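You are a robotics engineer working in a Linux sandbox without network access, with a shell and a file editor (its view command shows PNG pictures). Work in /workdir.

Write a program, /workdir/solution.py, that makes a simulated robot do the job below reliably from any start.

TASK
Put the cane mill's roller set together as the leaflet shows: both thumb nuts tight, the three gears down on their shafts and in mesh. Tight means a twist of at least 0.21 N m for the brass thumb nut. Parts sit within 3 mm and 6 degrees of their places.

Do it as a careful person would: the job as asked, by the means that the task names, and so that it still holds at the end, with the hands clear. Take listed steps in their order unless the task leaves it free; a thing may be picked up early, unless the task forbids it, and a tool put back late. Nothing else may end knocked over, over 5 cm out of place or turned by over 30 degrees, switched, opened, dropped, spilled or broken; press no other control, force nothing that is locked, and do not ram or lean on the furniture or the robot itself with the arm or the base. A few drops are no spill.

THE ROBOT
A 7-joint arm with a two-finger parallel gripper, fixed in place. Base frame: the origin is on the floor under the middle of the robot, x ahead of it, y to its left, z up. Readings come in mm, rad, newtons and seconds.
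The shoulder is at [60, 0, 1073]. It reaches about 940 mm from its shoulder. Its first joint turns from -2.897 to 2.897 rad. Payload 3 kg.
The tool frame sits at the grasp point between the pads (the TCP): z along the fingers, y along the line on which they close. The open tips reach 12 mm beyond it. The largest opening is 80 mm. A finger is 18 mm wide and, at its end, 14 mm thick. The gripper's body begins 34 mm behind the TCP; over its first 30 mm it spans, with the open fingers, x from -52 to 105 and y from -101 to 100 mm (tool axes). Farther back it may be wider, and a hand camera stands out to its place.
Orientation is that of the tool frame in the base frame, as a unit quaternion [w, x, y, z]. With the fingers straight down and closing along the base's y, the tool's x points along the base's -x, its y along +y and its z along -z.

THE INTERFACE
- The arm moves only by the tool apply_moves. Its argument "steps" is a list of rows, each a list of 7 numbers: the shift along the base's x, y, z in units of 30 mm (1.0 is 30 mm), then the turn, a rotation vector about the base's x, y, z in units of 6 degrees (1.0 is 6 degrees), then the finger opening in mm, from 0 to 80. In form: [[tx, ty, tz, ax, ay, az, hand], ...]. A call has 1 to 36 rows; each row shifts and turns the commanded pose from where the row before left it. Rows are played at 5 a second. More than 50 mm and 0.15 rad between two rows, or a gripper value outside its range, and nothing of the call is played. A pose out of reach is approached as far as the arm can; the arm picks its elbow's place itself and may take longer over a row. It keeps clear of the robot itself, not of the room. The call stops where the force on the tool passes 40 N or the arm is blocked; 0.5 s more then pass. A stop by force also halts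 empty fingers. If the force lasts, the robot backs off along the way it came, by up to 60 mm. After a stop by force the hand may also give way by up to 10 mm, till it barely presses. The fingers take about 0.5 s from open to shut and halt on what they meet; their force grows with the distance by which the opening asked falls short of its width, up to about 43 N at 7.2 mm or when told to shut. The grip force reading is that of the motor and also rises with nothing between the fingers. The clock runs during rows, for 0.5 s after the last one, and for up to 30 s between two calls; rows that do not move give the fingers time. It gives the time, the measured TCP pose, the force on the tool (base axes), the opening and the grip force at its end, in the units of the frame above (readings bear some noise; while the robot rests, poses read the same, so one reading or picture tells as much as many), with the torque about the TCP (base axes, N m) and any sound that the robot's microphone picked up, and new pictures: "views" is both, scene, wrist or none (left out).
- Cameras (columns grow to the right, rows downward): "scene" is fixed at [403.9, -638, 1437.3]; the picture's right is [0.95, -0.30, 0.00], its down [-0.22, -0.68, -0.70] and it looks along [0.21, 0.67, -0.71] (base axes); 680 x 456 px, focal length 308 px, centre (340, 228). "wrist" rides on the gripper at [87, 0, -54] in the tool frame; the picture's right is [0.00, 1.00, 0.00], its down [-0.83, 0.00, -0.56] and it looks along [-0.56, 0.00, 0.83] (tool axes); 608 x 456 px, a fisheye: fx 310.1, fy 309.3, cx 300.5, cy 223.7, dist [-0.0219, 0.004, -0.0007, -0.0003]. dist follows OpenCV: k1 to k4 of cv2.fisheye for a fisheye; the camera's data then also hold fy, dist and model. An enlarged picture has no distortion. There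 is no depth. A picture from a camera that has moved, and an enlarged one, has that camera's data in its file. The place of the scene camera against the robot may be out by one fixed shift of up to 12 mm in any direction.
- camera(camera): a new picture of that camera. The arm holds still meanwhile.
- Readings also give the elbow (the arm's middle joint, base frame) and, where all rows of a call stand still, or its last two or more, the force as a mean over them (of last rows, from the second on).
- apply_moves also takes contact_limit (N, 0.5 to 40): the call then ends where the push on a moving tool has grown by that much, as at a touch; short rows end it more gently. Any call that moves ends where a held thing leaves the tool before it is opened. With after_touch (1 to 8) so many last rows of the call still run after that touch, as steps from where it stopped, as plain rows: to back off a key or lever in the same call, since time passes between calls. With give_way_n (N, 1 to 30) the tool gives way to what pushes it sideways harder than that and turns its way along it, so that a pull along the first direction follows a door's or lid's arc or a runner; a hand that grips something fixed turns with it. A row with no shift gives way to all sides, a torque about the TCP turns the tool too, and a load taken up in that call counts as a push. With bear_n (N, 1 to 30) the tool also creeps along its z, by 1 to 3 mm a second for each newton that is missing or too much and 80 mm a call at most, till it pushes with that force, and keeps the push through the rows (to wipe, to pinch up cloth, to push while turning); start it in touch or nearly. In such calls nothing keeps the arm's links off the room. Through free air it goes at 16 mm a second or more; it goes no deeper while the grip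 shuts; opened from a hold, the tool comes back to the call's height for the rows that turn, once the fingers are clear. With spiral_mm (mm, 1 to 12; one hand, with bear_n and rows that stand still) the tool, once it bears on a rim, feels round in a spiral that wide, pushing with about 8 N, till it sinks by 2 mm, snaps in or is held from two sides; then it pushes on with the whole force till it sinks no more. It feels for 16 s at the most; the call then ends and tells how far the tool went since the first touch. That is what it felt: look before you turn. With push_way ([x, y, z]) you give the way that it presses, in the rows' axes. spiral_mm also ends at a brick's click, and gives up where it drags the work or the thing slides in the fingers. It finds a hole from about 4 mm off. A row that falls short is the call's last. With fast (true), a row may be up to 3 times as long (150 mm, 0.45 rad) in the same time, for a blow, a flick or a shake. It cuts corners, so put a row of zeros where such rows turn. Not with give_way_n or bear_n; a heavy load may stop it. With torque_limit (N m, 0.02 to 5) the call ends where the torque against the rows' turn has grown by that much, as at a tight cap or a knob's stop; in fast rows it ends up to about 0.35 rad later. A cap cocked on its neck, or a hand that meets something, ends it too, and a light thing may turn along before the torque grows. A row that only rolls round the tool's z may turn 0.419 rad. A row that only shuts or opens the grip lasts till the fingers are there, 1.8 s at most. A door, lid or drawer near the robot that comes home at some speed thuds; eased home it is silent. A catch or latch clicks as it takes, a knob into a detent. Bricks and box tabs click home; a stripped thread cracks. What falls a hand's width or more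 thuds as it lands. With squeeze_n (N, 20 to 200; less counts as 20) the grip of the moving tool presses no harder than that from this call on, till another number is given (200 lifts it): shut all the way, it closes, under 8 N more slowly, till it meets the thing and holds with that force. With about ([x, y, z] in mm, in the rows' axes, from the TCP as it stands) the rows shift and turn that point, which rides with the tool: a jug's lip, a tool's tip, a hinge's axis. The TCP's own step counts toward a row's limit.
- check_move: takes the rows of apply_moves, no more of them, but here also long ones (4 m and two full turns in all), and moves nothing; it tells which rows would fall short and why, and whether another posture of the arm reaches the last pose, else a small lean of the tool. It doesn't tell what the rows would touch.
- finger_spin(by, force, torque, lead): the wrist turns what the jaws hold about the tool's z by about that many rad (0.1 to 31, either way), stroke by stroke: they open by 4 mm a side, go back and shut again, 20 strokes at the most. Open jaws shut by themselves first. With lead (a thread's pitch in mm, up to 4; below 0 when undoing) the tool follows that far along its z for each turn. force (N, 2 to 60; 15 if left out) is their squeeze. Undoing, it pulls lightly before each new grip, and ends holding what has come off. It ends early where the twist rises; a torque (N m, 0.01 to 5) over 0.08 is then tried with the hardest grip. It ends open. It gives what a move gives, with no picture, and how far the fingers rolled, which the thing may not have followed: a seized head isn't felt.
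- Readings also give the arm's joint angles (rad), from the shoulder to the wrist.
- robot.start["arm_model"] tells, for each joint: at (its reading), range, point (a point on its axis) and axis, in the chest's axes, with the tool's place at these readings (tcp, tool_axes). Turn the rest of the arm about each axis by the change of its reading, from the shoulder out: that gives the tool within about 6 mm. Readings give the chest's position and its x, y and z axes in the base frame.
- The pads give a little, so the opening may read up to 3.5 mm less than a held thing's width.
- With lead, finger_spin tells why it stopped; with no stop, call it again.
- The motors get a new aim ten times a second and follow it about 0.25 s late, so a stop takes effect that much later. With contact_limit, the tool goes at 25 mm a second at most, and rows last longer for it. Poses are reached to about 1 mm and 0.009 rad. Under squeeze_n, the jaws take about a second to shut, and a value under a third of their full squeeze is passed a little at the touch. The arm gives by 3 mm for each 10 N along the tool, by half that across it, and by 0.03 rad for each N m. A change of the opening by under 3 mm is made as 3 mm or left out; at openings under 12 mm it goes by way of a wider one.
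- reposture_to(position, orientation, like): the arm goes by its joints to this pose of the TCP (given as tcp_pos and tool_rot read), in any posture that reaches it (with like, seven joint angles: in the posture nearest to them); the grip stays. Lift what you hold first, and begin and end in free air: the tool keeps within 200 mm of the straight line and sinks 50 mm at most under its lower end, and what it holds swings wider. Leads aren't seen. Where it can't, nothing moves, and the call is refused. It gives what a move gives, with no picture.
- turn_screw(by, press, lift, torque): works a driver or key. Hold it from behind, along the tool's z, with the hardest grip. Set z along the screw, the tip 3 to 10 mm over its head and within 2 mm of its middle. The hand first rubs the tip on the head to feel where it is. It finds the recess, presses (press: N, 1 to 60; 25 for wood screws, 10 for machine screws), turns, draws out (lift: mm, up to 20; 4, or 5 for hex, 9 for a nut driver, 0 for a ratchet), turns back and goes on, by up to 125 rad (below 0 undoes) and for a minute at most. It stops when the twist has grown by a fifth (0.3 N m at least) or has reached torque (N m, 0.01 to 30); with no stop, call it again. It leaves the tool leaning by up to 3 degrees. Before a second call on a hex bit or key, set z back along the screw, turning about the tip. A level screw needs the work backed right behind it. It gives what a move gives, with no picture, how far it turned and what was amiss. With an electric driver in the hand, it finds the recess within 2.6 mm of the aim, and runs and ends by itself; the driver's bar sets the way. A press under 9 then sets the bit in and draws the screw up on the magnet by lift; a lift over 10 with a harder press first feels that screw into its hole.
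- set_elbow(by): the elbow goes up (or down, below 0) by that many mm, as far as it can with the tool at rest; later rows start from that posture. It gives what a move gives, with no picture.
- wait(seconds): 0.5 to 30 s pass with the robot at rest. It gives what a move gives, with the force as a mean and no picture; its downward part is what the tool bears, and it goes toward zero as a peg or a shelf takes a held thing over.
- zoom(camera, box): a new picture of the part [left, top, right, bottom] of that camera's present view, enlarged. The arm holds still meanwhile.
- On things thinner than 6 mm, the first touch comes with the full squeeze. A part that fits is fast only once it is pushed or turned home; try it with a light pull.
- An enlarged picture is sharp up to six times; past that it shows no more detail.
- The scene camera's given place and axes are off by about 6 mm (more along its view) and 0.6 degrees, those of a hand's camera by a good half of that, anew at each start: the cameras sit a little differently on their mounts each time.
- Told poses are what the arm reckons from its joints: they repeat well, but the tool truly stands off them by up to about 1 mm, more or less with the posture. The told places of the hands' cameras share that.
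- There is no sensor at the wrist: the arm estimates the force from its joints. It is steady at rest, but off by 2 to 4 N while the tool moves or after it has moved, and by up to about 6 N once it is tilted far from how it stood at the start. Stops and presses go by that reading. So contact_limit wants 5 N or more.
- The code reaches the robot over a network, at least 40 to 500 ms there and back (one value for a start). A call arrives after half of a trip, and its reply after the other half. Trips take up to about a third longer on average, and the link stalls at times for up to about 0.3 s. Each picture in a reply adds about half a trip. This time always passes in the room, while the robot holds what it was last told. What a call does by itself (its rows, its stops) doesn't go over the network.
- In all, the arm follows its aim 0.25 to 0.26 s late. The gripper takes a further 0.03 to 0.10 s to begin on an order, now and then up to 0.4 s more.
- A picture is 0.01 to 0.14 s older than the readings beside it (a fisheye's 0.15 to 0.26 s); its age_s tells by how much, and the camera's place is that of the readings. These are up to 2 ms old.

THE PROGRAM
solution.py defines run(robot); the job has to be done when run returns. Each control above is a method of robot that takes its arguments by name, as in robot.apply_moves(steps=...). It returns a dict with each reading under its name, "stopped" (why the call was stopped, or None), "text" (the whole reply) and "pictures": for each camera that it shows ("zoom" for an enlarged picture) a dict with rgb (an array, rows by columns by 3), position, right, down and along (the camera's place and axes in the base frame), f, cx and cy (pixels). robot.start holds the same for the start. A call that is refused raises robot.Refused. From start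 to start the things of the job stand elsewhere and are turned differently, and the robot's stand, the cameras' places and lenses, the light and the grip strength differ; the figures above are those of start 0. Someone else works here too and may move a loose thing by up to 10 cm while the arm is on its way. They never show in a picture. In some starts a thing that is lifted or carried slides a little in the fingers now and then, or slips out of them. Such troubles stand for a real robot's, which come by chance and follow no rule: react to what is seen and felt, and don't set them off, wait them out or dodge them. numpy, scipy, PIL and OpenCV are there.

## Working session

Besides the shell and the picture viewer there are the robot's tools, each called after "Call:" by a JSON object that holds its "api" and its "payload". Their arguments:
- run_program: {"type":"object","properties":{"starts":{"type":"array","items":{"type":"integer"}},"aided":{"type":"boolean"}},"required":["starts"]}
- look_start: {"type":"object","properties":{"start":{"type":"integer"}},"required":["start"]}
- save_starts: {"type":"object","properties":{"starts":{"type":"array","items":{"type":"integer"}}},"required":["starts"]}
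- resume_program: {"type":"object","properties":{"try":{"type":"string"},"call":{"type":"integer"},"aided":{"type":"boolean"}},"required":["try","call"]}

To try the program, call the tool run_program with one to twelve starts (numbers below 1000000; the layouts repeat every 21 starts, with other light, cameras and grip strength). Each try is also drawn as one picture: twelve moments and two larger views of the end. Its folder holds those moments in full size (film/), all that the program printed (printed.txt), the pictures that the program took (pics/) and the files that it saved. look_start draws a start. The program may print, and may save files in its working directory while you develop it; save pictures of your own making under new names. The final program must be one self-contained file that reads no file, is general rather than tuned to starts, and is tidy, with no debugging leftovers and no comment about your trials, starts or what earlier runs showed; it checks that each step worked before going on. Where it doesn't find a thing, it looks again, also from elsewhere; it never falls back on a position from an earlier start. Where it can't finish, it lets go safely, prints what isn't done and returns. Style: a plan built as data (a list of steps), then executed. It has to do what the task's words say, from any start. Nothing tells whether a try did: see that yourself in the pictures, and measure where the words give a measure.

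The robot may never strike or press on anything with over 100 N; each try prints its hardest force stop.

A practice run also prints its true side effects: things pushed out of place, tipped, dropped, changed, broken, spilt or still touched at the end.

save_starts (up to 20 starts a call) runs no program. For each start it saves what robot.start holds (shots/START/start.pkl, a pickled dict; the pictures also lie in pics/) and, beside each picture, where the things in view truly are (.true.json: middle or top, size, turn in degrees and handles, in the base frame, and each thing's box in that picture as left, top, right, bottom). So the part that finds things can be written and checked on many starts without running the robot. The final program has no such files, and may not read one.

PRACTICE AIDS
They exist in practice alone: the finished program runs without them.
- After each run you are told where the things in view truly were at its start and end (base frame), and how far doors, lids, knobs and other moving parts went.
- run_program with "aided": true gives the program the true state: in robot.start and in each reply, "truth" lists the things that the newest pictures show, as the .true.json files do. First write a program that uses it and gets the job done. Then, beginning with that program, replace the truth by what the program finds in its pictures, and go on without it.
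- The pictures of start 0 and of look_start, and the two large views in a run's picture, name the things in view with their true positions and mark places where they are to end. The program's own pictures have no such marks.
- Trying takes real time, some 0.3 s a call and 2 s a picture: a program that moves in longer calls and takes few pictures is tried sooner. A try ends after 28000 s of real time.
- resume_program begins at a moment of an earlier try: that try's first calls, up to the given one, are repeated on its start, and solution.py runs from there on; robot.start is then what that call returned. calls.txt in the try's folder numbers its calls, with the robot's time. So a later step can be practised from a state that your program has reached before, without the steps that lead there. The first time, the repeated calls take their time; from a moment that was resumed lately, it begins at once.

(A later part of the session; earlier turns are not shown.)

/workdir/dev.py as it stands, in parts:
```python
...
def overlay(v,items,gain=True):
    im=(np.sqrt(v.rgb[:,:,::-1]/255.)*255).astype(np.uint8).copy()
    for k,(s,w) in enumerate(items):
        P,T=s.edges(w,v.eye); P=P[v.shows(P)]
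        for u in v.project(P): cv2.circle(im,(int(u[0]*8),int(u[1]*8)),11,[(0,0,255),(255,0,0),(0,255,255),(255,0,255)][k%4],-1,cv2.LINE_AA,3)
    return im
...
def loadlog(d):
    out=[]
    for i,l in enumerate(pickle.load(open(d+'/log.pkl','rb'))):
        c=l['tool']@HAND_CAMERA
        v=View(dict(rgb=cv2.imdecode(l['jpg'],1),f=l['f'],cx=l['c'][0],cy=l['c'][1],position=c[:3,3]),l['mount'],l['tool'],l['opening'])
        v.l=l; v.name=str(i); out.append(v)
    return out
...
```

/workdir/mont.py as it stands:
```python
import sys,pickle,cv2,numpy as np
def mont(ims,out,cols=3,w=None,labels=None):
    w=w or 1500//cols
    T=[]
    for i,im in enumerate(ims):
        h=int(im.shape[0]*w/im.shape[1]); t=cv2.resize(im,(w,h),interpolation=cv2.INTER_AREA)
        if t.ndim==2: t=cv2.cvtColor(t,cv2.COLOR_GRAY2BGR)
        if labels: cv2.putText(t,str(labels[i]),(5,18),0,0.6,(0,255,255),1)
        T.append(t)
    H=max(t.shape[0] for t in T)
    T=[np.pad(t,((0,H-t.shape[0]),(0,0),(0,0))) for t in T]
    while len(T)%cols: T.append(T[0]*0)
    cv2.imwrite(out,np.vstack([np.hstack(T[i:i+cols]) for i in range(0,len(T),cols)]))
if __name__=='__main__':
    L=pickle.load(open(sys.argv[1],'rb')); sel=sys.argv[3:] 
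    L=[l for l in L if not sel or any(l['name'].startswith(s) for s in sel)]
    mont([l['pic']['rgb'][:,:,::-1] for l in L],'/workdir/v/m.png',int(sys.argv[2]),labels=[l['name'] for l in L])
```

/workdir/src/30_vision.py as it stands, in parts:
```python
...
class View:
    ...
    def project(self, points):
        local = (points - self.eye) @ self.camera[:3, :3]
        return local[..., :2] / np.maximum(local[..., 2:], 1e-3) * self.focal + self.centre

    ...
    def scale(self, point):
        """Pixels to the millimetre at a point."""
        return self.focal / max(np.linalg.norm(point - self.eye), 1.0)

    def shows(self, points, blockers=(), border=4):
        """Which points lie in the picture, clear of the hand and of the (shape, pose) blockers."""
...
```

Call:
{"api": "run_program", "payload": {"starts": [42,44,45,46,47,51,55,57,58,59]}}

```text
start 42: the program ran to its end; ended at 1086 s after 615 calls; force stops 0; side effects: none; picture: runs/034_start42/film.png
truly, at the start (base frame, mm): cane mill frame middle [690.0, -3.0, 800.0], turned -175.0 degrees; large mill roller middle [611.0, 259.0, 803.0], turned -151.0 degrees; brass bush middle [629.0, -222.0, 751.0], turned 4.0 degrees; large gear middle [563.0, -312.0, 755.0], turned -86.0 degrees; small mill roller middle [821.0, 493.0, 766.0], turned 170.0 degrees; brass bush middle [635.0, -307.0, 751.0], turned 4.0 degrees; small gear middle [557.0, -225.0, 755.0], turned -69.0 degrees; small mill roller middle [694.0, 434.0, 803.0], turned -177.0 degrees; brass bush middle [642.0, -391.0, 751.0], turned 4.0 degrees; small gear middle [570.0, -400.0, 755.0], turned -52.0 degrees; bearing plate middle [721.0, -305.0, 771.0], turned 105.0 degrees; brass thumb nut middle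 [742.0, 324.0, 753.0], turned 76.0 degrees; brass thumb nut middle [697.0, 376.0, 753.0], turned -29.0 degrees; roller tray middle [708.0, 323.0, 748.0], turned -92.0 degrees
truly, at the end (base frame, mm): cane mill frame middle [689.0, -3.0, 800.0], turned -175.0 degrees; large mill roller middle [691.0, -21.0, 822.0], turned 176.0 degrees; large gear middle [691.0, -22.0, 875.0], turned -95.0 degrees; small mill roller middle [723.0, 18.0, 822.0], turned 134.0 degrees; brass bush middle [652.0, 11.0, 856.0], turned 21.0 degrees; small gear middle [723.0, 18.0, 875.0], turned -40.0 degrees; small mill roller middle [652.0, 11.0, 822.0], turned 163.0 degrees; brass bush middle [723.0, 18.0, 856.0], turned 21.0 degrees; small gear middle [652.0, 11.0, 875.0], turned -11.0 degrees; bearing plate middle [690.0, 0.0, 863.0], turned -174.0 degrees; brass thumb nut middle [779.0, 6.0, 863.0], turned 173.0 degrees; brass thumb nut middle [600.0, -10.0, 863.0], turned 65.0 degrees
bearing plate: the bearing plate caught 7 mm over its seat
The roller set is assembled.

start 44: the program ran to its end; ended at 790 s after 518 calls; force stops 0; side effects: none; picture: runs/034_start44/film.png
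truly, at the start (base frame, mm): cane mill frame middle [424.0, 518.0, 800.0], turned -128.0 degrees; large mill roller middle [267.0, 566.0, 803.0], turned -55.0 degrees; brass bush middle [642.0, 327.0, 751.0], turned -6.0 degrees; large gear middle [583.0, 131.0, 755.0], turned -45.0 degrees; small mill roller middle [198.0, 826.0, 803.0], turned -61.0 degrees; brass bush middle [618.0, 215.0, 751.0], turned 135.0 degrees; small gear middle [521.0, 194.0, 755.0], turned -28.0 degrees; small mill roller middle [257.0, 761.0, 803.0], turned 88.0 degrees; brass bush middle [694.0, 122.0, 751.0], turned 45.0 degrees; small gear middle [666.0, 56.0, 755.0], turned 113.0 degrees; bearing plate middle [792.0, 220.0, 771.0], turned -108.0 degrees; brass thumb nut middle [123.0, 647.0, 753.0], turned 69.0 degrees; brass thumb nut middle [208.0, 682.0, 753.0], turned -19.0 degrees; gear tray middle [655.0, 203.0, 748.0], turned -45.0 degrees
truly, at the end (base frame, mm): cane mill frame middle [424.0, 517.0, 800.0], turned -129.0 degrees; large mill roller middle [439.0, 505.0, 822.0], turned -77.0 degrees; brass bush middle [434.0, 556.0, 856.0], turned -76.0 degrees; large gear middle [440.0, 505.0, 875.0], turned 10.0 degrees; small mill roller middle [434.0, 555.0, 822.0], turned -40.0 degrees; small gear middle [389.0, 499.0, 875.0], turned 51.0 degrees; small mill roller middle [389.0, 499.0, 822.0], turned 52.0 degrees; small gear middle [434.0, 555.0, 875.0], turned -133.0 degrees; bearing plate middle [423.0, 518.0, 863.0], turned -129.0 degrees; brass thumb nut middle [480.0, 588.0, 863.0], turned 171.0 degrees; brass thumb nut middle [367.0, 447.0, 863.0], turned 80.0 degrees
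The roller set is assembled.

start 45: the program ran to its end; ended at 359 s after 231 calls; force stops 0; side effects: cm roller1 is still touched; picture: runs/034_start45/film.png
truly, at the start (base frame, mm): cane mill frame middle [494.0, 527.0, 800.0], turned 127.0 degrees; large mill roller middle [282.0, 440.0, 767.0], turned 43.0 degrees; brass bush middle [615.0, 375.0, 751.0], turned -166.0 degrees; large gear middle [563.0, 164.0, 755.0], turned -47.0 degrees; small mill roller middle [120.0, 864.0, 766.0], turned -142.0 degrees; brass bush middle [616.0, 213.0, 751.0], turned 43.0 degrees; small gear middle [503.0, 228.0, 755.0], turned -30.0 degrees; small mill roller middle [171.0, 668.0, 803.0], turned 60.0 degrees; brass bush middle [674.0, 151.0, 751.0], turned 43.0 degrees; small gear middle [607.0, 93.0, 755.0], turned -132.0 degrees; bearing plate middle [723.0, 265.0, 771.0], turned -114.0 degrees; brass thumb nut middle [272.0, 602.0, 753.0], turned -110.0 degrees; brass thumb nut middle [-4.0, 720.0, 749.0], turned 170.0 degrees; gear tray middle [637.0, 234.0, 748.0], turned -47.0 degrees
truly, at the end (base frame, mm): cane mill frame middle [494.0, 527.0, 800.0], turned 127.0 degrees; large mill roller middle [479.0, 515.0, 822.0], turned -55.0 degrees; brass bush middle [615.0, 375.0, 751.0], turned -166.0 degrees; large gear middle [563.0, 164.0, 755.0], turned -47.0 degrees; small mill roller middle [316.0, 367.0, 791.0], turned 147.0 degrees; brass bush middle [616.0, 213.0, 751.0], turned 43.0 degrees; small gear middle [503.0, 228.0, 755.0], turned -30.0 degrees; small mill roller middle [486.0, 566.0, 822.0], turned 129.0 degrees; brass bush middle [674.0, 151.0, 751.0], turned 43.0 degrees; small gear middle [607.0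, 93.0, 755.0], turned -132.0 degrees; bearing plate middle [723.0, 265.0, 771.0], turned -114.0 degrees; brass thumb nut middle [272.0, 602.0, 753.0], turned -110.0 degrees; brass thumb nut middle [-4.0, 720.0, 749.0], turned 170.0 degrees; gear tray middle [637.0, 234.0, 748.0], turned -47.0 degrees; roller tray middle [188.0, 682.0, 748.0], turned -45.0 degrees
first small roller: the small roller could not be made out in the fingers
first small roller: the arm was stopped: stopped in row 6: the held thing left the tool; the commanded pose is now the measured one
second small roller: the small roller could not be made out in the fingers
second small roller: the small roller could not be made out in the fingers
second small roller: the small roller could not be made out in the fingers
second small roller: the small roller could not be made out in the fingers
second small roller: the small roller could not be made out in the fingers
second small roller: the small roller could not be made out in the fingers
second small roller: the small roller could not be made out in the fingers
Stopped: second small roller did not work out
The hand could not be taken clear: the small roller could not be made out in the fingers
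Not done: second small roller, bearing plate, first thumb nut, second thumb nut, bush of the large roller, bush of the first small roller, bush of the second small roller, large gear, first small gear, second small gear

start 46: the program ran to its end; ended at 1072 s after 818 calls; force stops 1, the hardest at 40 N; side effects: none; picture: runs/034_start46/film.png
truly, at the start (base frame, mm): cane mill frame middle [769.0, 150.0, 800.0], turned 69.0 degrees; large mill roller middle [560.0, 102.0, 799.0], turned 92.0 degrees; brass bush middle [630.0, -68.0, 751.0], turned 0.0 degrees; large gear middle [558.0, -153.0, 755.0], turned -90.0 degrees; small mill roller middle [768.0, 543.0, 803.0], turned -41.0 degrees; brass bush middle [635.0, -186.0, 751.0], turned 82.0 degrees; small gear middle [558.0, -65.0, 755.0], turned -73.0 degrees; small mill roller middle [573.0, 656.0, 761.0], turned 4.0 degrees; brass bush middle [630.0, -238.0, 751.0], turned 0.0 degrees; small gear middle [558.0, -241.0, 755.0], turned -56.0 degrees; bearing plate middle [779.0, -168.0, 770.0], turned -160.0 degrees; brass thumb nut middle [512.0, 529.0, 753.0], turned -2.0 degrees; brass thumb nut middle [717.0, 357.0, 753.0], turned -29.0 degrees; gear tray middle [660.0, -153.0, 748.0], turned -90.0 degrees
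truly, at the end (base frame, mm): cane mill frame middle [768.0, 150.0, 800.0], turned 69.0 degrees; large mill roller middle [750.0, 157.0, 822.0], turned 93.0 degrees; large gear middle [750.0, 157.0, 875.0], turned -90.0 degrees; small mill roller middle [797.0, 177.0, 822.0], turned 28.0 degrees; brass bush middle [797.0, 178.0, 856.0], turned 114.0 degrees; small gear middle [772.0, 110.0, 875.0], turned -43.0 degrees; small mill roller middle [771.0, 110.0, 822.0], turned -42.0 degrees; brass bush middle [772.0, 110.0, 856.0], turned 54.0 degrees; small gear middle [797.0, 177.0, 875.0], turned 36.0 degrees; bearing plate middle [771.0, 150.0, 863.0], turned 69.0 degrees; brass thumb nut middle [737.0, 66.0, 863.0], turned 137.0 degrees; brass thumb nut middle [802.0, 234.0, 863.0], turned 87.0 degrees; gear tray middle [660.0, -153.0, 748.0], turned -90.0 degrees
bush of the second small roller: the bush is not down on its seat
bush of the second small roller: the bush is not down on its seat
bush of the second small roller: the bush is not down on its seat
bush of the second small roller: the bush is not down on its seat
The roller set is assembled.

start 47: the program ran to its end; ended at 985 s after 711 calls; force stops 0; side effects: none; picture: runs/034_start47/film.png
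truly, at the start (base frame, mm): cane mill frame middle [764.0, 100.0, 800.0], turned 30.0 degrees; large mill roller middle [583.0, 217.0, 799.0], turned 49.0 degrees; brass bush middle [673.0, -128.0, 751.0], turned 53.0 degrees; large gear middle [594.0, -203.0, 755.0], turned -90.0 degrees; small mill roller middle [606.0, 530.0, 803.0], turned 30.0 degrees; brass bush middle [669.0, -237.0, 751.0], turned -170.0 degrees; small gear middle [595.0, -115.0, 755.0], turned -73.0 degrees; small mill roller middle [751.0, 326.0, 803.0], turned -23.0 degrees; brass bush middle [666.0, -288.0, 751.0], turned 0.0 degrees; small gear middle [594.0, -291.0, 755.0], turned -56.0 degrees; bearing plate middle [769.0, -204.0, 771.0], turned -90.0 degrees; brass thumb nut middle [826.0, 333.0, 753.0], turned 88.0 degrees
truly, at the end (base frame, mm): cane mill frame middle [764.0, 100.0, 800.0], turned 29.0 degrees; large mill roller middle [754.0, 116.0, 822.0], turned 40.0 degrees; large gear middle [755.0, 117.0, 875.0], turned -50.0 degrees; small mill roller middle [740.0, 68.0, 822.0], turned -10.0 degrees; brass bush middle [740.0, 68.0, 856.0], turned -142.0 degrees; small gear middle [803.0, 103.0, 875.0], turned -42.0 degrees; small mill roller middle [803.0, 103.0, 822.0], turned -41.0 degrees; brass bush middle [803.0, 102.0, 856.0], turned 74.0 degrees; small gear middle [740.0, 68.0, 875.0], turned -16.0 degrees; bearing plate middle [766.0, 97.0, 863.0], turned 29.0 degrees; brass thumb nut middle [685.0, 56.0, 863.0], turned 77.0 degrees; brass thumb nut middle [843.0, 143.0, 863.0], turned 175.0 degrees
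first thumb nut: no grip on the thumb nut reaches its seat
first thumb nut: no grip on the thumb nut reaches its seat
second thumb nut: the thumb nut was not where it had been
The roller set is assembled.

start 51: the program ran to its end; ended at 1494 s after 938 calls; force stops 1, the hardest at 40 N; side effects: none; picture: runs/034_start51/film.png
truly, at the start (base frame, mm): cane mill frame middle [380.0, 515.0, 800.0], turned 57.0 degrees; large mill roller middle [154.0, 635.0, 803.0], turned 48.0 degrees; brass bush middle [467.0, 369.0, 751.0], turned 41.0 degrees; large gear middle [468.0, 257.0, 755.0], turned -49.0 degrees; small mill roller middle [327.0, 749.0, 766.0], turned -115.0 degrees; brass bush middle [523.0, 304.0, 751.0], turned 41.0 degrees; small gear middle [411.0, 324.0, 755.0], turned -32.0 degrees; small mill roller middle [203.0, 845.0, 803.0], turned 42.0 degrees; brass bush middle [592.0, 222.0, 751.0], turned -64.0 degrees; small gear middle [523.0, 165.0, 755.0], turned 162.0 degrees; bearing plate middle [637.0, 381.0, 770.0], turned 66.0 degrees; brass thumb nut middle [14.0, 812.0, 753.0], turned -178.0 degrees; brass thumb nut middle [216.0, 712.0, 753.0], turned 37.0 degrees; gear tray middle [546.0, 324.0, 748.0], turned -49.0 degrees
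truly, at the end (base frame, mm): cane mill frame middle [381.0, 513.0, 800.0], turned 57.0 degrees; large gear middle [365.0, 524.0, 875.0], turned -62.0 degrees; small mill roller middle [375.0, 474.0, 822.0], turned 153.0 degrees; brass bush middle [415.0, 534.0, 856.0], turned 44.0 degrees; small gear middle [415.0, 534.0, 875.0], turned -24.0 degrees; small mill roller middle [415.0, 534.0, 822.0], turned 61.0 degrees; brass bush middle [376.0, 474.0, 856.0], turned 23.0 degrees; small gear middle [376.0, 474.0, 875.0], turned 64.0 degrees; bearing plate middle [384.0, 512.0, 863.0], turned 57.0 degrees; brass thumb nut middle [332.0, 438.0, 863.0], turned -87.0 degrees; brass thumb nut middle [431.0, 588.0, 863.0], turned 97.0 degrees; gear tray middle [546.0, 324.0, 748.0], turned -49.0 degrees
second thumb nut: the thread did not take the nut
second thumb nut: the thread did not take the nut
second thumb nut: the thumb nut was not where it had been
second small gear: the frame is not where it stood
The roller set is assembled.

start 55: the program ran to its end; ended at 691 s after 494 calls; force stops 0; side effects: none; picture: runs/034_start55/film.png
truly, at the start (base frame, mm): cane mill frame middle [532.0, 467.0, 800.0], turned 74.0 degrees; large mill roller middle [290.0, 468.0, 803.0], turned 161.0 degrees; brass bush middle [651.0, 265.0, 751.0], turned 37.0 degrees; large gear middle [645.0, 153.0, 755.0], turned -53.0 degrees; small mill roller middle [319.0, 591.0, 778.0], turned 137.0 degrees; brass bush middle [703.0, 197.0, 751.0], turned 37.0 degrees; small gear middle [592.0, 223.0, 755.0], turned -36.0 degrees; small mill roller middle [248.0, 783.0, 803.0], turned 19.0 degrees; brass bush middle [754.0, 129.0, 751.0], turned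 37.0 degrees; small gear middle [710.0, 86.0, 755.0], turned 106.0 degrees; bearing plate middle [813.0, 197.0, 771.0], turned -57.0 degrees; brass thumb nut middle [165.0, 749.0, 749.0], turned -74.0 degrees; brass thumb nut middle [322.0, 681.0, 753.0], turned 146.0 degrees; roller tray middle [293.0, 647.0, 748.0], turned -45.0 degrees
truly, at the end (base frame, mm): cane mill frame middle [532.0, 467.0, 800.0], turned 74.0 degrees; large mill roller middle [514.0, 471.0, 822.0], turned 144.0 degrees; brass bush middle [651.0, 265.0, 751.0], turned 37.0 degrees; large gear middle [645.0, 153.0, 755.0], turned -53.0 degrees; small mill roller middle [319.0, 591.0, 778.0], turned 137.0 degrees; brass bush middle [703.0, 197.0, 751.0], turned 37.0 degrees; small gear middle [592.0, 223.0, 755.0], turned -36.0 degrees; small mill roller middle [559.0, 497.0, 822.0], turned -16.0 degrees; brass bush middle [754.0, 129.0, 751.0], turned 37.0 degrees; small gear middle [710.0, 86.0, 755.0], turned 106.0 degrees; bearing plate middle [813.0, 197.0, 771.0], turned -57.0 degrees; brass thumb nut middle [165.0, 749.0, 749.0], turned -74.0 degrees; brass thumb nut middle [322.0, 681.0, 753.0], turned 146.0 degrees
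second small roller: the small roller was not where it had been
second small roller: the small roller was not where it had been
second small roller: there is no way to take the small roller
second small roller: there is no way to take the small roller
second small roller: there is no way to take the small roller
second small roller: there is no way to take the small roller
second small roller: there is no way to take the small roller
Stopped: second small roller did not work out
Not done: second small roller, bearing plate, first thumb nut, second thumb nut, bush of the large roller, bush of the first small roller, bush of the second small roller, large gear, first small gear, second small gear

start 57: the program ran to its end; ended at 874 s after 523 calls; force stops 0; side effects: cm bush0 is still touched; picture: runs/034_start57/film.png
truly, at the start (base frame, mm): cane mill frame middle [491.0, 499.0, 800.0], turned -61.0 degrees; large mill roller middle [351.0, 451.0, 767.0], turned 48.0 degrees; brass bush middle [602.0, 278.0, 751.0], turned 46.0 degrees; large gear middle [613.0, 167.0, 755.0], turned -44.0 degrees; small mill roller middle [212.0, 796.0, 765.0], turned 125.0 degrees; brass bush middle [656.0, 244.0, 751.0], turned -20.0 degrees; small gear middle [548.0, 218.0, 755.0], turned 109.0 degrees; small mill roller middle [305.0, 817.0, 765.0], turned 23.0 degrees; brass bush middle [725.0, 160.0, 751.0], turned 46.0 degrees; small gear middle [677.0, 106.0, 755.0], turned -10.0 degrees; bearing plate middle [786.0, 195.0, 770.0], turned -63.0 degrees; brass thumb nut middle [148.0, 749.0, 753.0], turned -91.0 degrees; brass thumb nut middle [275.0, 715.0, 753.0], turned -168.0 degrees
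truly, at the end (base frame, mm): cane mill frame middle [490.0, 499.0, 800.0], turned -61.0 degrees; large mill roller middle [507.0, 508.0, 822.0], turned -75.0 degrees; brass bush middle [508.0, 511.0, 1140.0], turned 36.0 degrees; large gear middle [613.0, 167.0, 755.0], turned -44.0 degrees; small mill roller middle [493.0, 459.0, 822.0], turned 125.0 degrees; brass bush middle [507.0, 508.0, 856.0], turned -15.0 degrees; small gear middle [548.0, 218.0, 755.0], turned 109.0 degrees; small mill roller middle [458.0, 522.0, 822.0], turned 58.0 degrees; brass bush middle [725.0, 160.0, 751.0], turned 46.0 degrees; small gear middle [677.0, 106.0, 755.0], turned -10.0 degrees; bearing plate middle [487.0, 498.0, 863.0], turned -61.0 degrees; brass thumb nut middle [446.0, 577.0, 863.0], turned -19.0 degrees; brass thumb nut middle [533.0, 420.0, 863.0], turned -63.0 degrees; leaflet middle [778.0, 657.0, 873.0], turned -32.0 degrees
second thumb nut: the thumb nut was not where it had been
bush of the large roller: the bush is not down on its seat
bush of the large roller: the bush caught 15 mm over its seat
bush of the large roller: there is no place to set the bush down
bush of the large roller: there is no place to set the bush down
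bush of the large roller: there is no place to set the bush down
bush of the large roller: there is no place to set the bush down
bush of the large roller: there is no place to set the bush down
Stopped: bush of the large roller did not work out
The hand could not be taken clear: there is no place to set the bush down
Not done: bush of the large roller, bush of the first small roller, bush of the second small roller, large gear, first small gear, second small gear

start 58: the program ran to its end; ended at 949 s after 538 calls; force stops 0; side effects: none; picture: runs/034_start58/film.png
truly, at the start (base frame, mm): cane mill frame middle [617.0, -411.0, 800.0], turned -167.0 degrees; large mill roller middle [533.0, -215.0, 767.0], turned -42.0 degrees; brass bush middle [399.0, -508.0, 751.0], turned -54.0 degrees; large gear middle [288.0, -499.0, 755.0], turned -144.0 degrees; small mill roller middle [913.0, -209.0, 803.0], turned -4.0 degrees; brass bush middle [330.0, -557.0, 751.0], turned -54.0 degrees; small gear middle [360.0, -448.0, 755.0], turned -127.0 degrees; small mill roller middle [770.0, -276.0, 803.0], turned 20.0 degrees; brass bush middle [261.0, -607.0, 751.0], turned -54.0 degrees; small gear middle [209.0, -572.0, 755.0], turned 46.0 degrees; bearing plate middle [374.0, -683.0, 771.0], turned 13.0 degrees; brass thumb nut middle [805.0, -140.0, 753.0], turned -169.0 degrees; brass thumb nut middle [874.0, -56.0, 753.0], turned 60.0 degrees; gear tray middle [348.0, -582.0, 748.0], turned -144.0 degrees
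truly, at the end (base frame, mm): cane mill frame middle [617.0, -410.0, 800.0], turned -167.0 degrees; large mill roller middle [621.0, -429.0, 822.0], turned -29.0 degrees; brass bush middle [649.0, -386.0, 856.0], turned -1.0 degrees; large gear middle [621.0, -429.0, 875.0], turned -118.0 degrees; small mill roller middle [649.0, -386.0, 822.0], turned -46.0 degrees; brass bush middle [579.0, -402.0, 856.0], turned -2.0 degrees; small gear middle [579.0, -402.0, 875.0], turned -177.0 degrees; small mill roller middle [578.0, -402.0, 822.0], turned 3.0 degrees; small gear middle [649.0, -386.0, 875.0], turned 127.0 degrees; bearing plate middle [617.0, -408.0, 863.0], turned -167.0 degrees; brass thumb nut middle [529.0, -430.0, 863.0], turned -74.0 degrees; brass thumb nut middle [704.0, -389.0, 863.0], turned 122.0 degrees
The roller set is assembled.

start 59: the program ran to its end; ended at 805 s after 556 calls; force stops 1, the hardest at 40 N; side effects: none; picture: runs/034_start59/film.png
truly, at the start (base frame, mm): cane mill frame middle [774.0, 62.0, 800.0], turned -162.0 degrees; large mill roller middle [559.0, 129.0, 799.0], turned 77.0 degrees; brass bush middle [724.0, -160.0, 751.0], turned 158.0 degrees; large gear middle [610.0, -262.0, 755.0], turned -97.0 degrees; small mill roller middle [667.0, 576.0, 761.0], turned 8.0 degrees; brass bush middle [682.0, -271.0, 751.0], turned -7.0 degrees; small gear middle [621.0, -174.0, 755.0], turned -80.0 degrees; small mill roller middle [784.0, 477.0, 803.0], turned -110.0 degrees; brass bush middle [671.0, -355.0, 751.0], turned -7.0 degrees; small gear middle [600.0, -349.0, 755.0], turned -63.0 degrees; bearing plate middle [810.0, -336.0, 770.0], turned 138.0 degrees; brass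 thumb nut middle [582.0, 387.0, 753.0], turned -93.0 degrees; brass thumb nut middle [693.0, 399.0, 753.0], turned 104.0 degrees
truly, at the end (base frame, mm): cane mill frame middle [774.0, 62.0, 800.0], turned -162.0 degrees; large mill roller middle [780.0, 45.0, 822.0], turned 69.0 degrees; brass bush middle [803.0, 90.0, 856.0], turned 94.0 degrees; large gear middle [781.0, 45.0, 875.0], turned -22.0 degrees; small mill roller middle [803.0, 90.0, 822.0], turned -50.0 degrees; brass bush middle [735.0, 67.0, 856.0], turned 11.0 degrees; small gear middle [804.0, 90.0, 875.0], turned -140.0 degrees; small mill roller middle [735.0, 67.0, 822.0], turned -132.0 degrees; small gear middle [735.0, 67.0, 875.0], turned 47.0 degrees; bearing plate middle [774.0, 66.0, 863.0], turned -162.0 degrees; brass thumb nut middle [859.0, 91.0, 863.0], turned 48.0 degrees; brass thumb nut middle [688.0, 36.0, 863.0], turned -158.0 degrees
The roller set is assembled.
```

```bash
cd /workdir; sort -k2 -n mem.txt | tail -2; for s in 42 44 45 46 47 51 55 57 58 59; do echo $s $(grep ===== runs/034_start$s/log.txt | sed 's/.*rss/rss/' | awk '{printf "%s ", $4; r=$2} END{print "rss", r}'); done; grep -h EXTRA runs/034_*/log.txt | cut -c1-200 | head; sed -n '/large roller done/,$p' runs/034_start45/log.txt | cut -c1-150 | head -70
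```

```text
15:31:21 2956 30
15:31:01 2958 30
42 -17 -7 -8 -36 -38 -72 -11 -2 -2 -2 2 -6 -5 rss 338
44 -24 -17 -17 -35 -15 -29 -21 -17 -19 -16 -24 -30 -19 rss 337
45 -22 -14 -20 rss 346
46 -20 -10 -27 -2 -13 -10 -12 -9 -8 -8 -2 -9 -10 rss 338
47 -11 -1 -1 -2 -1 -5 14 19 15 21 18 14 20 rss 330
51 -38 -42 -59 -1 4 -10 -5 4 6 9 10 7 11 rss 387
55 -0 10 7 rss 339
57 -26 -21 -17 -42 -55 -52 -42 rss 338
58 27 32 35 27 33 29 12 24 27 21 26 40 27 rss 338
59 -41 -32 -52 -20 -45 -53 -2 -2 -2 -2 -9 -15 4 rss 332
t179 EXTRA ['heard: thud'] ['stopped', 'text', 'heard', 'stopped in row 6', 'pictures']
t157 v29 carry_out ===== large roller done; call 91 cpu 71 rss 346 dq -14
t162 v30 sight small roller [171.24 667.81 743.50] yaw -29.2 tilt 0.0 m0.69
t165 v31 sight small roller [171.34 667.97 743.53] yaw -29.6 tilt 0.0 m0.71
t165 v31 approach lean0 tw18 d590 lasting True op28
t167 v31 play {'contact_limit': 10} [171.  667.3 840.6] F[0.7 1.8 0.2] op27.6 g0  
t168 v31 play {'squeeze_n': 200} [171.5 667.  840.8] F[0.  1.4 0.1] op13.7 g35  
t171 v34 measure TROUBLE the small roller could not be made out in the fingers
t171 v34 measure TROUBLE the small roller could not be made out in the fingers
t177 v33 play {'contact_limit': 20} [171.4 668.4 914.7] F[ 1.1  1.1 -4.8] op12.7 g35  
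t177 v33 recover 
t179 EXTRA ['heard: thud'] ['stopped', 'text', 'heard', 'stopped in row 6', 'pictures']
t179 v33 play {} [ 303.9  641.4 1000. ] F[0.3 1.3 0.5] op0.0 g28  stopped in row 6: the held thing left the tool; the commanded pose is now the measur
t179 v34 follow_frame TROUBLE the arm was stopped: stopped in row 6: the held thing left the tool; the commanded pose is now the measured one
t184 v33 play {'contact_limit': 20} [ 303.4  641.5 1045. ] F[-0.9  0.4  1.2] op22.0 g0  
t195 v36 search small roller missing 0 ['[158.44 820.80 778.82] yaw -85.1 tilt 105.1', '[289.01 612.93 781.30] yaw 150.8 tilt 104.7']
t195 v36 recover 
t208 v37 sight small roller [288.31 613.35 779.27] yaw 154.3 tilt 100.8 m0.60
t211 v38 sight small roller [288.81 613.08 781.33] yaw 160.8 tilt 105.2 m0.67
t211 v38 approach lean2 tw78 d568 lasting False op56
t214 v38 play {'contact_limit': 10} [327.3 584.1 770.9] F[-0.3  0.5  1.5] op55.9 g0  
t215 v38 play {'squeeze_n': 200} [327.3 584.  770.9] F[-0.1  0.4  1.5] op41.4 g35  
t218 v39 measure [-48.5    0.18  -9.82] slant -103.8 moved 0.61 m0.74,0.74
t224 v40 measure [-48.53   0.15  -9.72] slant -103.8 moved 0.11 m0.67,0.68
t227 v40 play {'contact_limit': 6.5} [315.5 456.5 763.7] F[-0.4  1.  -0.9] op41.6 g34  TOUCH
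t227 v40 lower to -3.0: [0.08 0.7  1.63]
t231 v40 set_down 
t234 v41 sight small roller [298.89 506.79 760.30] yaw 179.3 tilt 90.3 m0.74
t237 v42 sight small roller [298.54 506.53 760.89] yaw 179.6 tilt 90.3 m0.73
t237 v42 approach lean3 tw31 d404 lasting True op28
t240 v42 play {'contact_limit': 10} [299.1 410.  763.9] F[1.5 1.  0.4] op27.6 g0  
t241 v42 play {'squeeze_n': 200} [298.9 410.  763.8] F[1.5 1.5 1. ] op13.5 g36  
t242 v42 play {'squeeze_n': 20} [298.7 409.9 763.8] F[0.5 0.6 0.9] op13.7 g22  
t247 v43 measure [-59.02  -0.06  78.52] slant -37.2 moved 84.15 m0.21,0.71
t251 v44 measure [-55.66   0.04  81.33] slant -34.5 moved 4.38 m0.50,0.70
t255 v45 measure [12.03  0.06 97.02] slant 6.5 moved 69.49 m0.28,0.63
t257 v45 play {'squeeze_n': 200} [ 299.4  410.6 1009.6] F[-1.1 -0.4 -3.8] op13.7 g35  
t260 v46 measure [12.03  0.12 96.94] slant 6.5 moved 0.10 m0.64,0.70
t263 v47 follow_frame [495.24 526.90 739.49] yaw 126.5 tilt 0.0 sh0.94
t263 v48 measure [12.03  0.15 96.92] slant 6.4 moved 0.04 m0.64,0.71
t267 v49 measure [12.02  0.16 96.79] slant 6.4 moved 0.12 m0.64,0.67
t273 v49 play {'contact_limit': 9} [486.7 566.7 875.4] F[-0.3  1.  -2.7] op13.7 g35  
t273 v49 lower to 17.0: [-0.22 -0.31 16.09]
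t274 v50 measure [12.02  0.06 96.78] slant 6.4 moved 0.10 m0.49,0.55
t277 v50 play {'contact_limit': 6.5} [486.3 567.  862.3] F[ 0.6  0.5 -0.6] op13.7 g35  TOUCH
t277 v50 lower to -3.5: [-0.53 -0.04  3.01]
t279 v50 play {'contact_limit': 9} [486.5 567.2 862.3] F[-0.2  0.2 -1.2] op13.7 g35  TOUCH
t279 v50 lower to -9.0: [-0.33  0.16  3.01]
t283 v51 seen_on_seat [-0.02  0.05 -0.14] tilt 0.9 m0.76
t283 v51 carry_out ===== first small roller done; call 176 cpu 87 rss 346 dq -20
t289 v52 sight small roller [157.83 820.02 780.31] yaw -126.0 tilt 104.5 m0.72
t292 v53 sight small roller [157.81 820.23 780.31] yaw -136.7 tilt 104.6 m0.70
t292 v53 approach lean22 tw52 d704 lasting False op56
t294 v53 play {'contact_limit': 10} [133.4 847.  774. ] F[-1.1  2.2  0.9] op55.7 g0  
t296 v53 play {'squeeze_n': 200} [133.7 847.  774.1] F[-0.7  1.8  0. ] op41.4 g35  
t298 v56 measure TROUBLE the small roller could not be made out in the fingers
t298 v56 measure TROUBLE the small roller could not be made out in the fingers
t303 v55 play {'contact_limit': 20} [134.7 847.2 848.6] F[-0.4  0.3 -4.5] op41.4 g35  
t303 v55 recover 
t310 v58 measure TROUBLE the small roller could not be made out in the fingers
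t310 v58 measure TROUBLE the small roller could not be made out in the fingers
t310 v58 set_down TROUBLE the small roller could not be made out in the fingers
t315 v57 play {'contact_limit': 20} [315.4 424.4 841.7] F[ 0.7  1.  -3.4] op41.2 g35  
t315 v57 recover 
t317 v60 measure TROUBLE the small roller could not be made out in the fingers
t317 v60 measure TROUBLE the small roller could not be made out in the fingers
t317 v60 set_down TROUBLE the small roller could not be made out in the fingers
t322 v59 play {'contact_limit': 20} [315.6 404.7 842. ] F[-0.7  1.6 -4.3] op41.2 g34  
t322 v59 recover 
t326 v62 measure TROUBLE the small roller could not be made out in the fingers
t326 v62 measure TROUBLE the small roller could not be made out in the fingers
```

```bash
cd /workdir; cat vw.py; python vw.py runs/034_start45 3 32 33 54 55 56 59
```

```text
"vw.py rundir cols idx... : logged views with their last fits"
from dev import *
V=loadlog(sys.argv[1]); idx=[]
for a in sys.argv[3:]:
    idx+=list(range(int(a.split(':')[0]),int(a.split(':')[1] or len(V)))) if ':' in a else [int(a)]
ims=[];lab=[]
for i in idx:
    v=V[i]; F={}
    for n,w,s,_ in v.l['fits']:
        if n in SHAPES: F[(n,tuple((w[:2,3]/25).round()))]=(SHAPES[n],w,s)
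    ims.append(overlay(v,[f[:2] for f in F.values()][-6:])); lab.append('%d t%d '%(i,v.l['clock'])+' '.join('%.2f'%f[2] for f in list(F.values())[-6:]))
c=int(sys.argv[2]); mont(ims,'/workdir/v/m.png',c,min(608,1400//c),lab)
```

View /workdir/v/m.png

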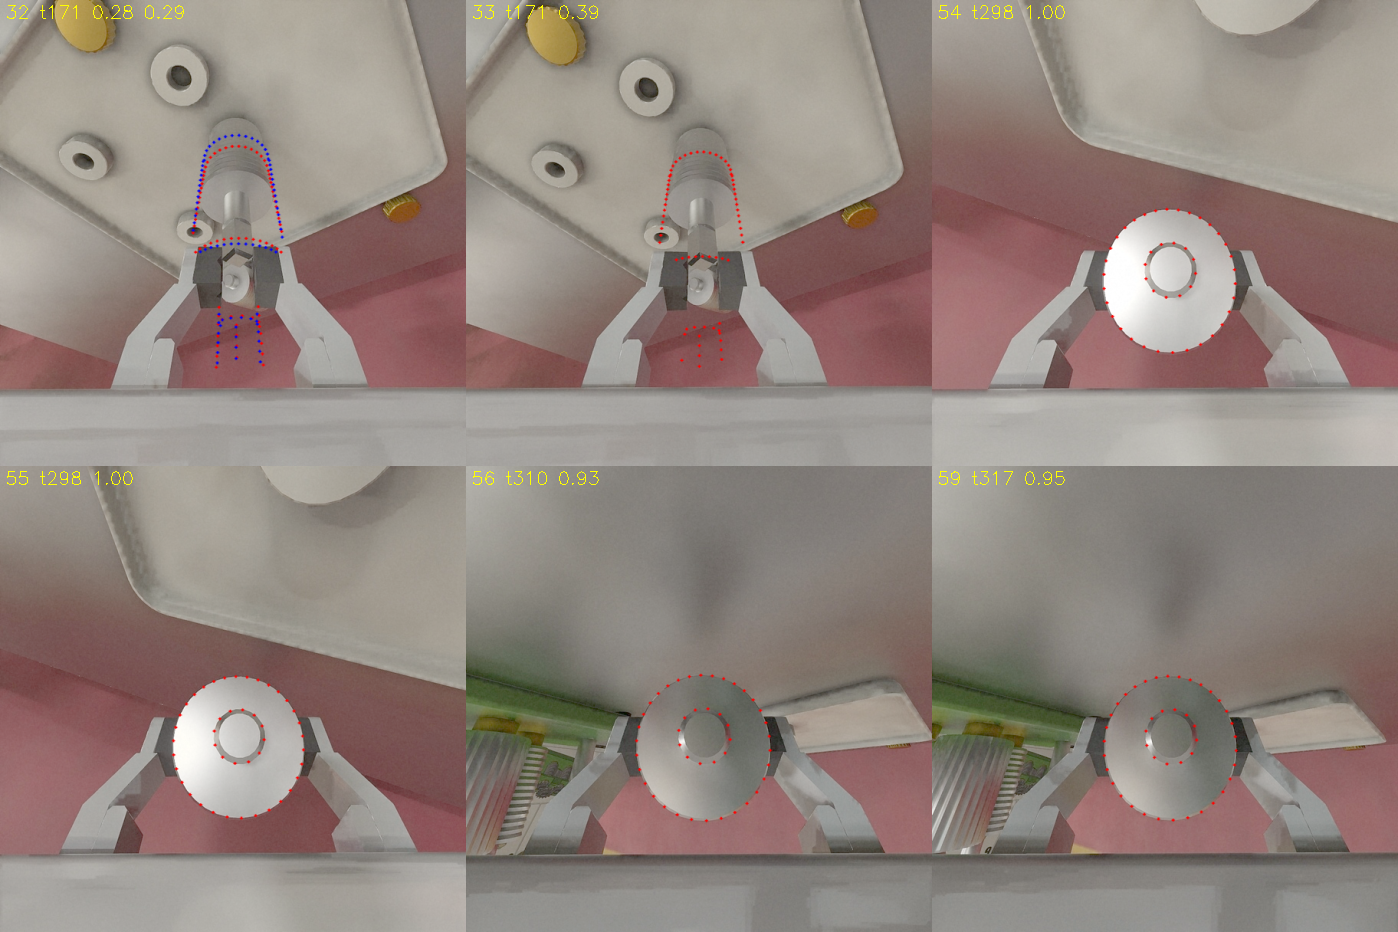

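```bash
cd /workdir; sed -n '/first small roller done/,$p' runs/034_start55/log.txt | cut -c1-190 | head -14; echo; sed -n '/second thumb nut done/,$p' runs/034_start57/log.txt | cut -c1-130 | head -42
```

```text
t187 v35 carry_out ===== first small roller done; call 115 cpu 53 rss 339 dq 7
t306 v70 search small roller missing 0 ['[840.10 -75.25 813.81] yaw -137.1 tilt 117.6']
t464 v109 search small roller missing 0 ['[840.48 -76.52 817.49] yaw 100.3 tilt 117.2']
t464 v110 sight TROUBLE the small roller was not where it had been
t464 v110 approach TROUBLE the small roller was not where it had been
t481 v109 play {'contact_limit': 20} [ 185.7  759.8 1014.2] F[-0.2  0.8  1.8] op80.0 g0  
t481 v109 recover 
t641 v148 search small roller missing 0 ['[902.72 -99.93 777.69] yaw -128.7 tilt 117.6']
t641 v149 sight TROUBLE the small roller was not where it had been
t641 v149 approach TROUBLE the small roller was not where it had been
t658 v148 play {'contact_limit': 20} [ 185.3  760.  1015.1] F[0.1 1.3 0.1] op80.0 g0  
t658 v148 recover 
t669 v149 sight small roller [919.12 -94.59 764.57] yaw -121.3 tilt 115.0 m0.47
t669 v150 approach TROUBLE there is no way to take the small roller

t701 v89 carry_out ===== second thumb nut done; call 419 cpu 86 rss 338 dq -42
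t708 v90 sight bush [655.90 244.15 744.50] yaw 0.0 tilt 0.0 m0.91
t711 v91 sight bush [655.92 244.17 744.51] yaw -0.0 tilt 0.0 m0.90
t711 v91 approach lean0 tw18 d565 lasting True op46
t713 v91 play {'contact_limit': 10} [655.7 243.3 763.7] F[0.3 1.3 1.6] op45.9 g0  
t715 v91 play {'squeeze_n': 200} [655.6 243.3 763.7] F[0.5 1.1 1.4] op31.3 g30  
t717 v92 measure [-0.92 -0.06 18.7 ] slant -0.4 moved 0.48 m0.86,0.87
t723 v93 follow_frame [489.03 498.71 740.49] yaw -60.9 tilt 0.0 sh0.93
t723 v94 remeasure [0.63 20.10 22.34] yaw 161.9 tilt 0.0 sh0.96
t723 v95 measure [-0.92 -0.05 18.71] slant -0.4 moved 0.01 m0.85,0.84
t727 v96 measure [-0.92 -0.05 18.73] slant -0.4 moved 0.02 m0.83,0.83
t730 v96 play {'contact_limit': 6.5} [506.2 507.3 886.6] F[ 0.2  2.  -1.2] op31.3 g30  
t730 v96 lower to 18.5: [-0.07 -0.22 19.18]
t732 v96 play {'contact_limit': 12} [506.3 507.5 874.2] F[0.2 3.2 0. ] op31.3 g30  
t732 v96 lower to 6.5: [ 0.03 -0.02  6.78]
t734 v96 play {'contact_limit': 13} [506.3 508.2 872.6] F[-1.   2.4 -0.7] op31.3 g30  TOUCH
t734 v96 lower to -2.5: [0.42 0.18 5.18]
t736 v96 play {'contact_limit': 6.5} [506.8 507.5 874.9] F[-1.8  4.4 -1.3] op31.3 g30  
t736 v96 lower to 7.2: [-0.28 -0.52  7.48]
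t737 v97 measure [-0.91  0.09 17.84] slant -0.4 moved 0.90 m0.65,0.67
t738 v97 play {'contact_limit': 10} [506.8 507.6 874.9] F[-1.7  4.2 -0.9] op31.3 g30  
t740 v97 play {'contact_limit': 13} [506.7 507.4 872.4] F[-1.7  3.5  0.5] op31.3 g30  TOUCH
t740 v97 lower to -2.5: [-0.38 -0.55  5.87]
t742 v97 play {'contact_limit': 6.5} [505.2 507.4 874.2] F[0.7 3.2 0.2] op31.3 g30  
t742 v97 lower to 7.9: [ 0.51 -0.51  7.67]
t744 v97 play {'contact_limit': 14} [506.4 508.3 871. ] F[ 1.6 -0.6 13.1] op31.3 g31  
t744 v97 lower to -2.5: [1.68 0.46 4.47]
t745 v97 play {'contact_limit': 27} [506.7 508.5 868.2] F[ 0.1 -1.  18.1] op31.3 g30  
t745 v97 lower to -9.0: [0.81 0.7  1.67]
t750 v98 seen_on_seat [ 0.14 -0.15  6.05] tilt 0.0 m0.69
t754 v98 play {'contact_limit': 20} [506.2 507.8 957. ] F[ 0.1  1.7 -0.3] op46.2 g0  
t754 v98 recover 
t759 v99 sight bush [602.15 277.39 744.50] yaw 0.0 tilt 0.0 m0.91
t761 v100 sight bush [602.12 277.51 744.51] yaw 0.0 tilt 0.0 m0.91
t761 v100 approach lean0 tw23 d531 lasting True op46
t764 v100 play {'contact_limit': 10} [602.4 277.6 763.8] F[-0.6  2.2 -0.2] op46.2 g0  
t765 v100 play {'squeeze_n': 200} [602.4 277.4 763.8] F[-0.7  2.3 -0.5] op31.3 g30  
t768 v101 measure [-0.04 -0.03 19.  ] slant -0.4 moved 0.29 m0.83,0.84
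t773 v102 follow_frame [488.95 498.85 740.49] yaw -61.0 tilt 0.0 sh0.86
t773 v103 remeasure [0.51 20.14 22.25] yaw 162.0 tilt 0.0 sh0.80
t773 v104 measure [-0.04 -0.06 18.97] slant -0.4 moved 0.04 m0.85,0.81
t777 v105 measure [-0.04 -0.04 19.  ] slant -0.4 moved 0.03 m0.86,0.85
```

```bash
cd /workdir; sed -n '/bush of the first small roller done/,/bush of the second small roller done/p' runs/034_start46/log.txt | grep -v "play {'contact" | cut -c1-130 | head -50
```

```text
t700 v100 carry_out ===== bush of the first small roller done; call 496 cpu 75 rss 338 dq -8
t705 v101 sight bush [631.01 -239.28 744.97] yaw 0.1 tilt 0.0 m0.90
t707 v102 sight bush [631.18 -239.35 744.98] yaw 0.0 tilt 0.0 m0.88
t707 v102 approach lean0 tw23 d541 lasting True op46
t710 v102 play {'squeeze_n': 200} [ 630.6 -239.1  764.8] F[-0.2 -0.7  0.8] op31.4 g22  
t712 v103 measure [-0.66 -0.22 19.54] slant -0.2 moved 0.36 m0.87,0.87
t717 v104 follow_frame [770.26 150.47 740.96] yaw 69.3 tilt 0.0 sh0.85
t717 v105 remeasure [-37.27 -16.05 22.26] yaw 161.6 tilt 0.0 sh1.00
t717 v106 measure [-0.66 -0.19 20.07] slant -0.2 moved 0.53 m0.80,0.84
t720 v107 measure [-0.66 -0.15 20.14] slant -0.2 moved 0.09 m0.76,0.82
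t723 v107 lower to 18.5: [-0.08 -0.08 18.1 ]
t725 v107 lower to 6.5: [-0.38  0.22  6.1 ]
t727 v107 lower to -2.5: [0.46 0.1  4.  ]
t728 v107 lower to -9.0: [ 0.92  0.18 -0.7 ]
t732 v108 seen_on_seat [0.01 0.02 3.92] tilt 0.0 m0.77
t736 v108 recover 
t738 v109 sight bush [772.89 112.30 851.00] yaw 59.3 tilt 0.0 m0.76
t740 v110 sight bush [772.67 112.20 852.08] yaw 59.4 tilt 0.0 m0.75
t740 v110 approach lean0 tw60 d633 lasting True op46
t743 v110 play {'squeeze_n': 200} [772.5 112.3 871.7] F[ 0.4 -0.7  0.3] op30.9 g22  
t746 v111 measure [ 3.85 -0.04 16.86] slant 5.5 moved 4.86 m0.48,0.77
t750 v112 measure [ 3.85 -0.06 16.85] slant 5.5 moved 0.03 m0.83,0.79
t753 v112 lower to -3.0: [ 1.25  0.02 -0.2 ]
t756 v112 set_down 
t758 v113 sight bush [612.21 110.83 740.97] yaw 31.1 tilt 0.0 m0.92
t760 v114 sight bush [612.20 110.91 740.99] yaw 31.1 tilt 0.0 m0.91
t760 v114 approach lean0 tw19 d487 lasting True op46
t763 v114 play {'squeeze_n': 200} [611.8 110.5 760.5] F[ 1.6 -1.   0. ] op31.4 g22  
t765 v115 measure [-0.59 -0.04 19.6 ] slant -0.1 moved 0.10 m0.88,0.86
t769 v116 follow_frame [770.15 150.69 740.96] yaw 69.3 tilt 0.0 sh0.88
t769 v117 remeasure [-37.60 -16.59 22.21] yaw 160.4 tilt 0.0 sh0.96
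t769 v118 measure [-0.59 -0.1  19.61] slant -0.1 moved 0.05 m0.84,0.80
t773 v119 measure [-0.59 -0.06 19.7 ] slant -0.1 moved 0.09 m0.80,0.80
t776 v119 lower to 18.5: [ 0.09 -0.21 17.74]
t777 v119 lower to 6.5: [ 0.63  0.19 13.14]
t779 v119 lower to -2.5: [ 1.73 -0.26 10.94]
t781 v119 lower to 12.9: [-1.   -0.55 12.44]
t782 v120 measure [-0.56 -0.13 15.09] slant -0.1 moved 4.61 m0.86,0.85
t785 v120 lower to -2.5: [ 0.08 -0.08 15.44]
t786 v120 lower to 17.4: [-0.09 -0.26 16.94]
t788 v120 lower to -2.5: [ 0.25  0.03 15.44]
t789 v120 lower to 17.4: [-0.95 -0.47 17.44]
t791 v120 lower to -2.5: [ 0.26 -0.37  4.05]
t793 v120 lower to -9.0: [0.93 0.88 2.95]
t797 v121 seen_on_seat [ 0.17 -0.04  4.7 ] tilt 0.0 m0.71
t802 v121 recover 
t804 v122 sight bush [773.09 112.20 851.34] yaw 69.3 tilt 0.0 m0.80
t806 v123 sight bush [772.97 111.92 852.23] yaw 69.3 tilt 0.0 m0.72
t806 v123 approach lean0 tw60 d634 lasting True op46
t809 v123 play {'squeeze_n': 200} [772.6 111.9 872. ] F[-0.8  2.1 -0.8] op30.9 g22  
```

```bash
cd /workdir; grep -E "=====|sight" runs/034_start55/log.txt | cut -c1-160 | head; python - <<'E'
from dev import *
V=loadlog('runs/034_start55'); P=np.array([319,591,778.])
ims=[];lab=[]
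c=[(i,v) for i,v in enumerate(V) if v.shows(P[None],border=60).all()]
c.sort(key=lambda a:-a[1].scale(P))
for i,v in c[:2]+c[6:7]:
    u=v.project(P[None])[0].astype(int); r=int(95*v.scale(P)); im=overlay(v,[])[max(u[1]-r,0):u[1]+r,max(u[0]-r,0):u[0]+r]; ims.append(cv2.resize(im,(450,450))); lab.append(str(i))
Q=np.array([840,-75,780.])
for i,v in [(i,v) for i,v in enumerate(V) if v.shows(Q[None],border=60).all()][:1]: ims.append(overlay(v,[])); lab.append(str(i))
mont(ims,'v/m.png',4,350,lab)
E
```

```text
t79 v19 carry_out ===== find the frame and the parts done; call 59 cpu 49 rss 339 dq -0 missing {'small roller': 1}
t114 v20 sight large roller [289.91 468.16 744.10] yaw -19.5 tilt 0.0 m0.65
t116 v21 sight large roller [289.79 468.11 744.10] yaw -18.6 tilt 0.0 m0.64
t147 v27 carry_out ===== large roller done; call 87 cpu 51 rss 339 dq 10
t152 v28 sight small roller [248.05 782.79 744.09] yaw 18.2 tilt 0.0 m0.82
t156 v29 sight small roller [248.07 782.65 744.10] yaw 18.0 tilt 0.0 m0.79
t187 v35 carry_out ===== first small roller done; call 115 cpu 53 rss 339 dq 7
t464 v110 sight TROUBLE the small roller was not where it had been
t641 v149 sight TROUBLE the small roller was not where it had been
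t669 v149 sight small roller [919.12 -94.59 764.57] yaw -121.3 tilt 115.0 m0.47
```

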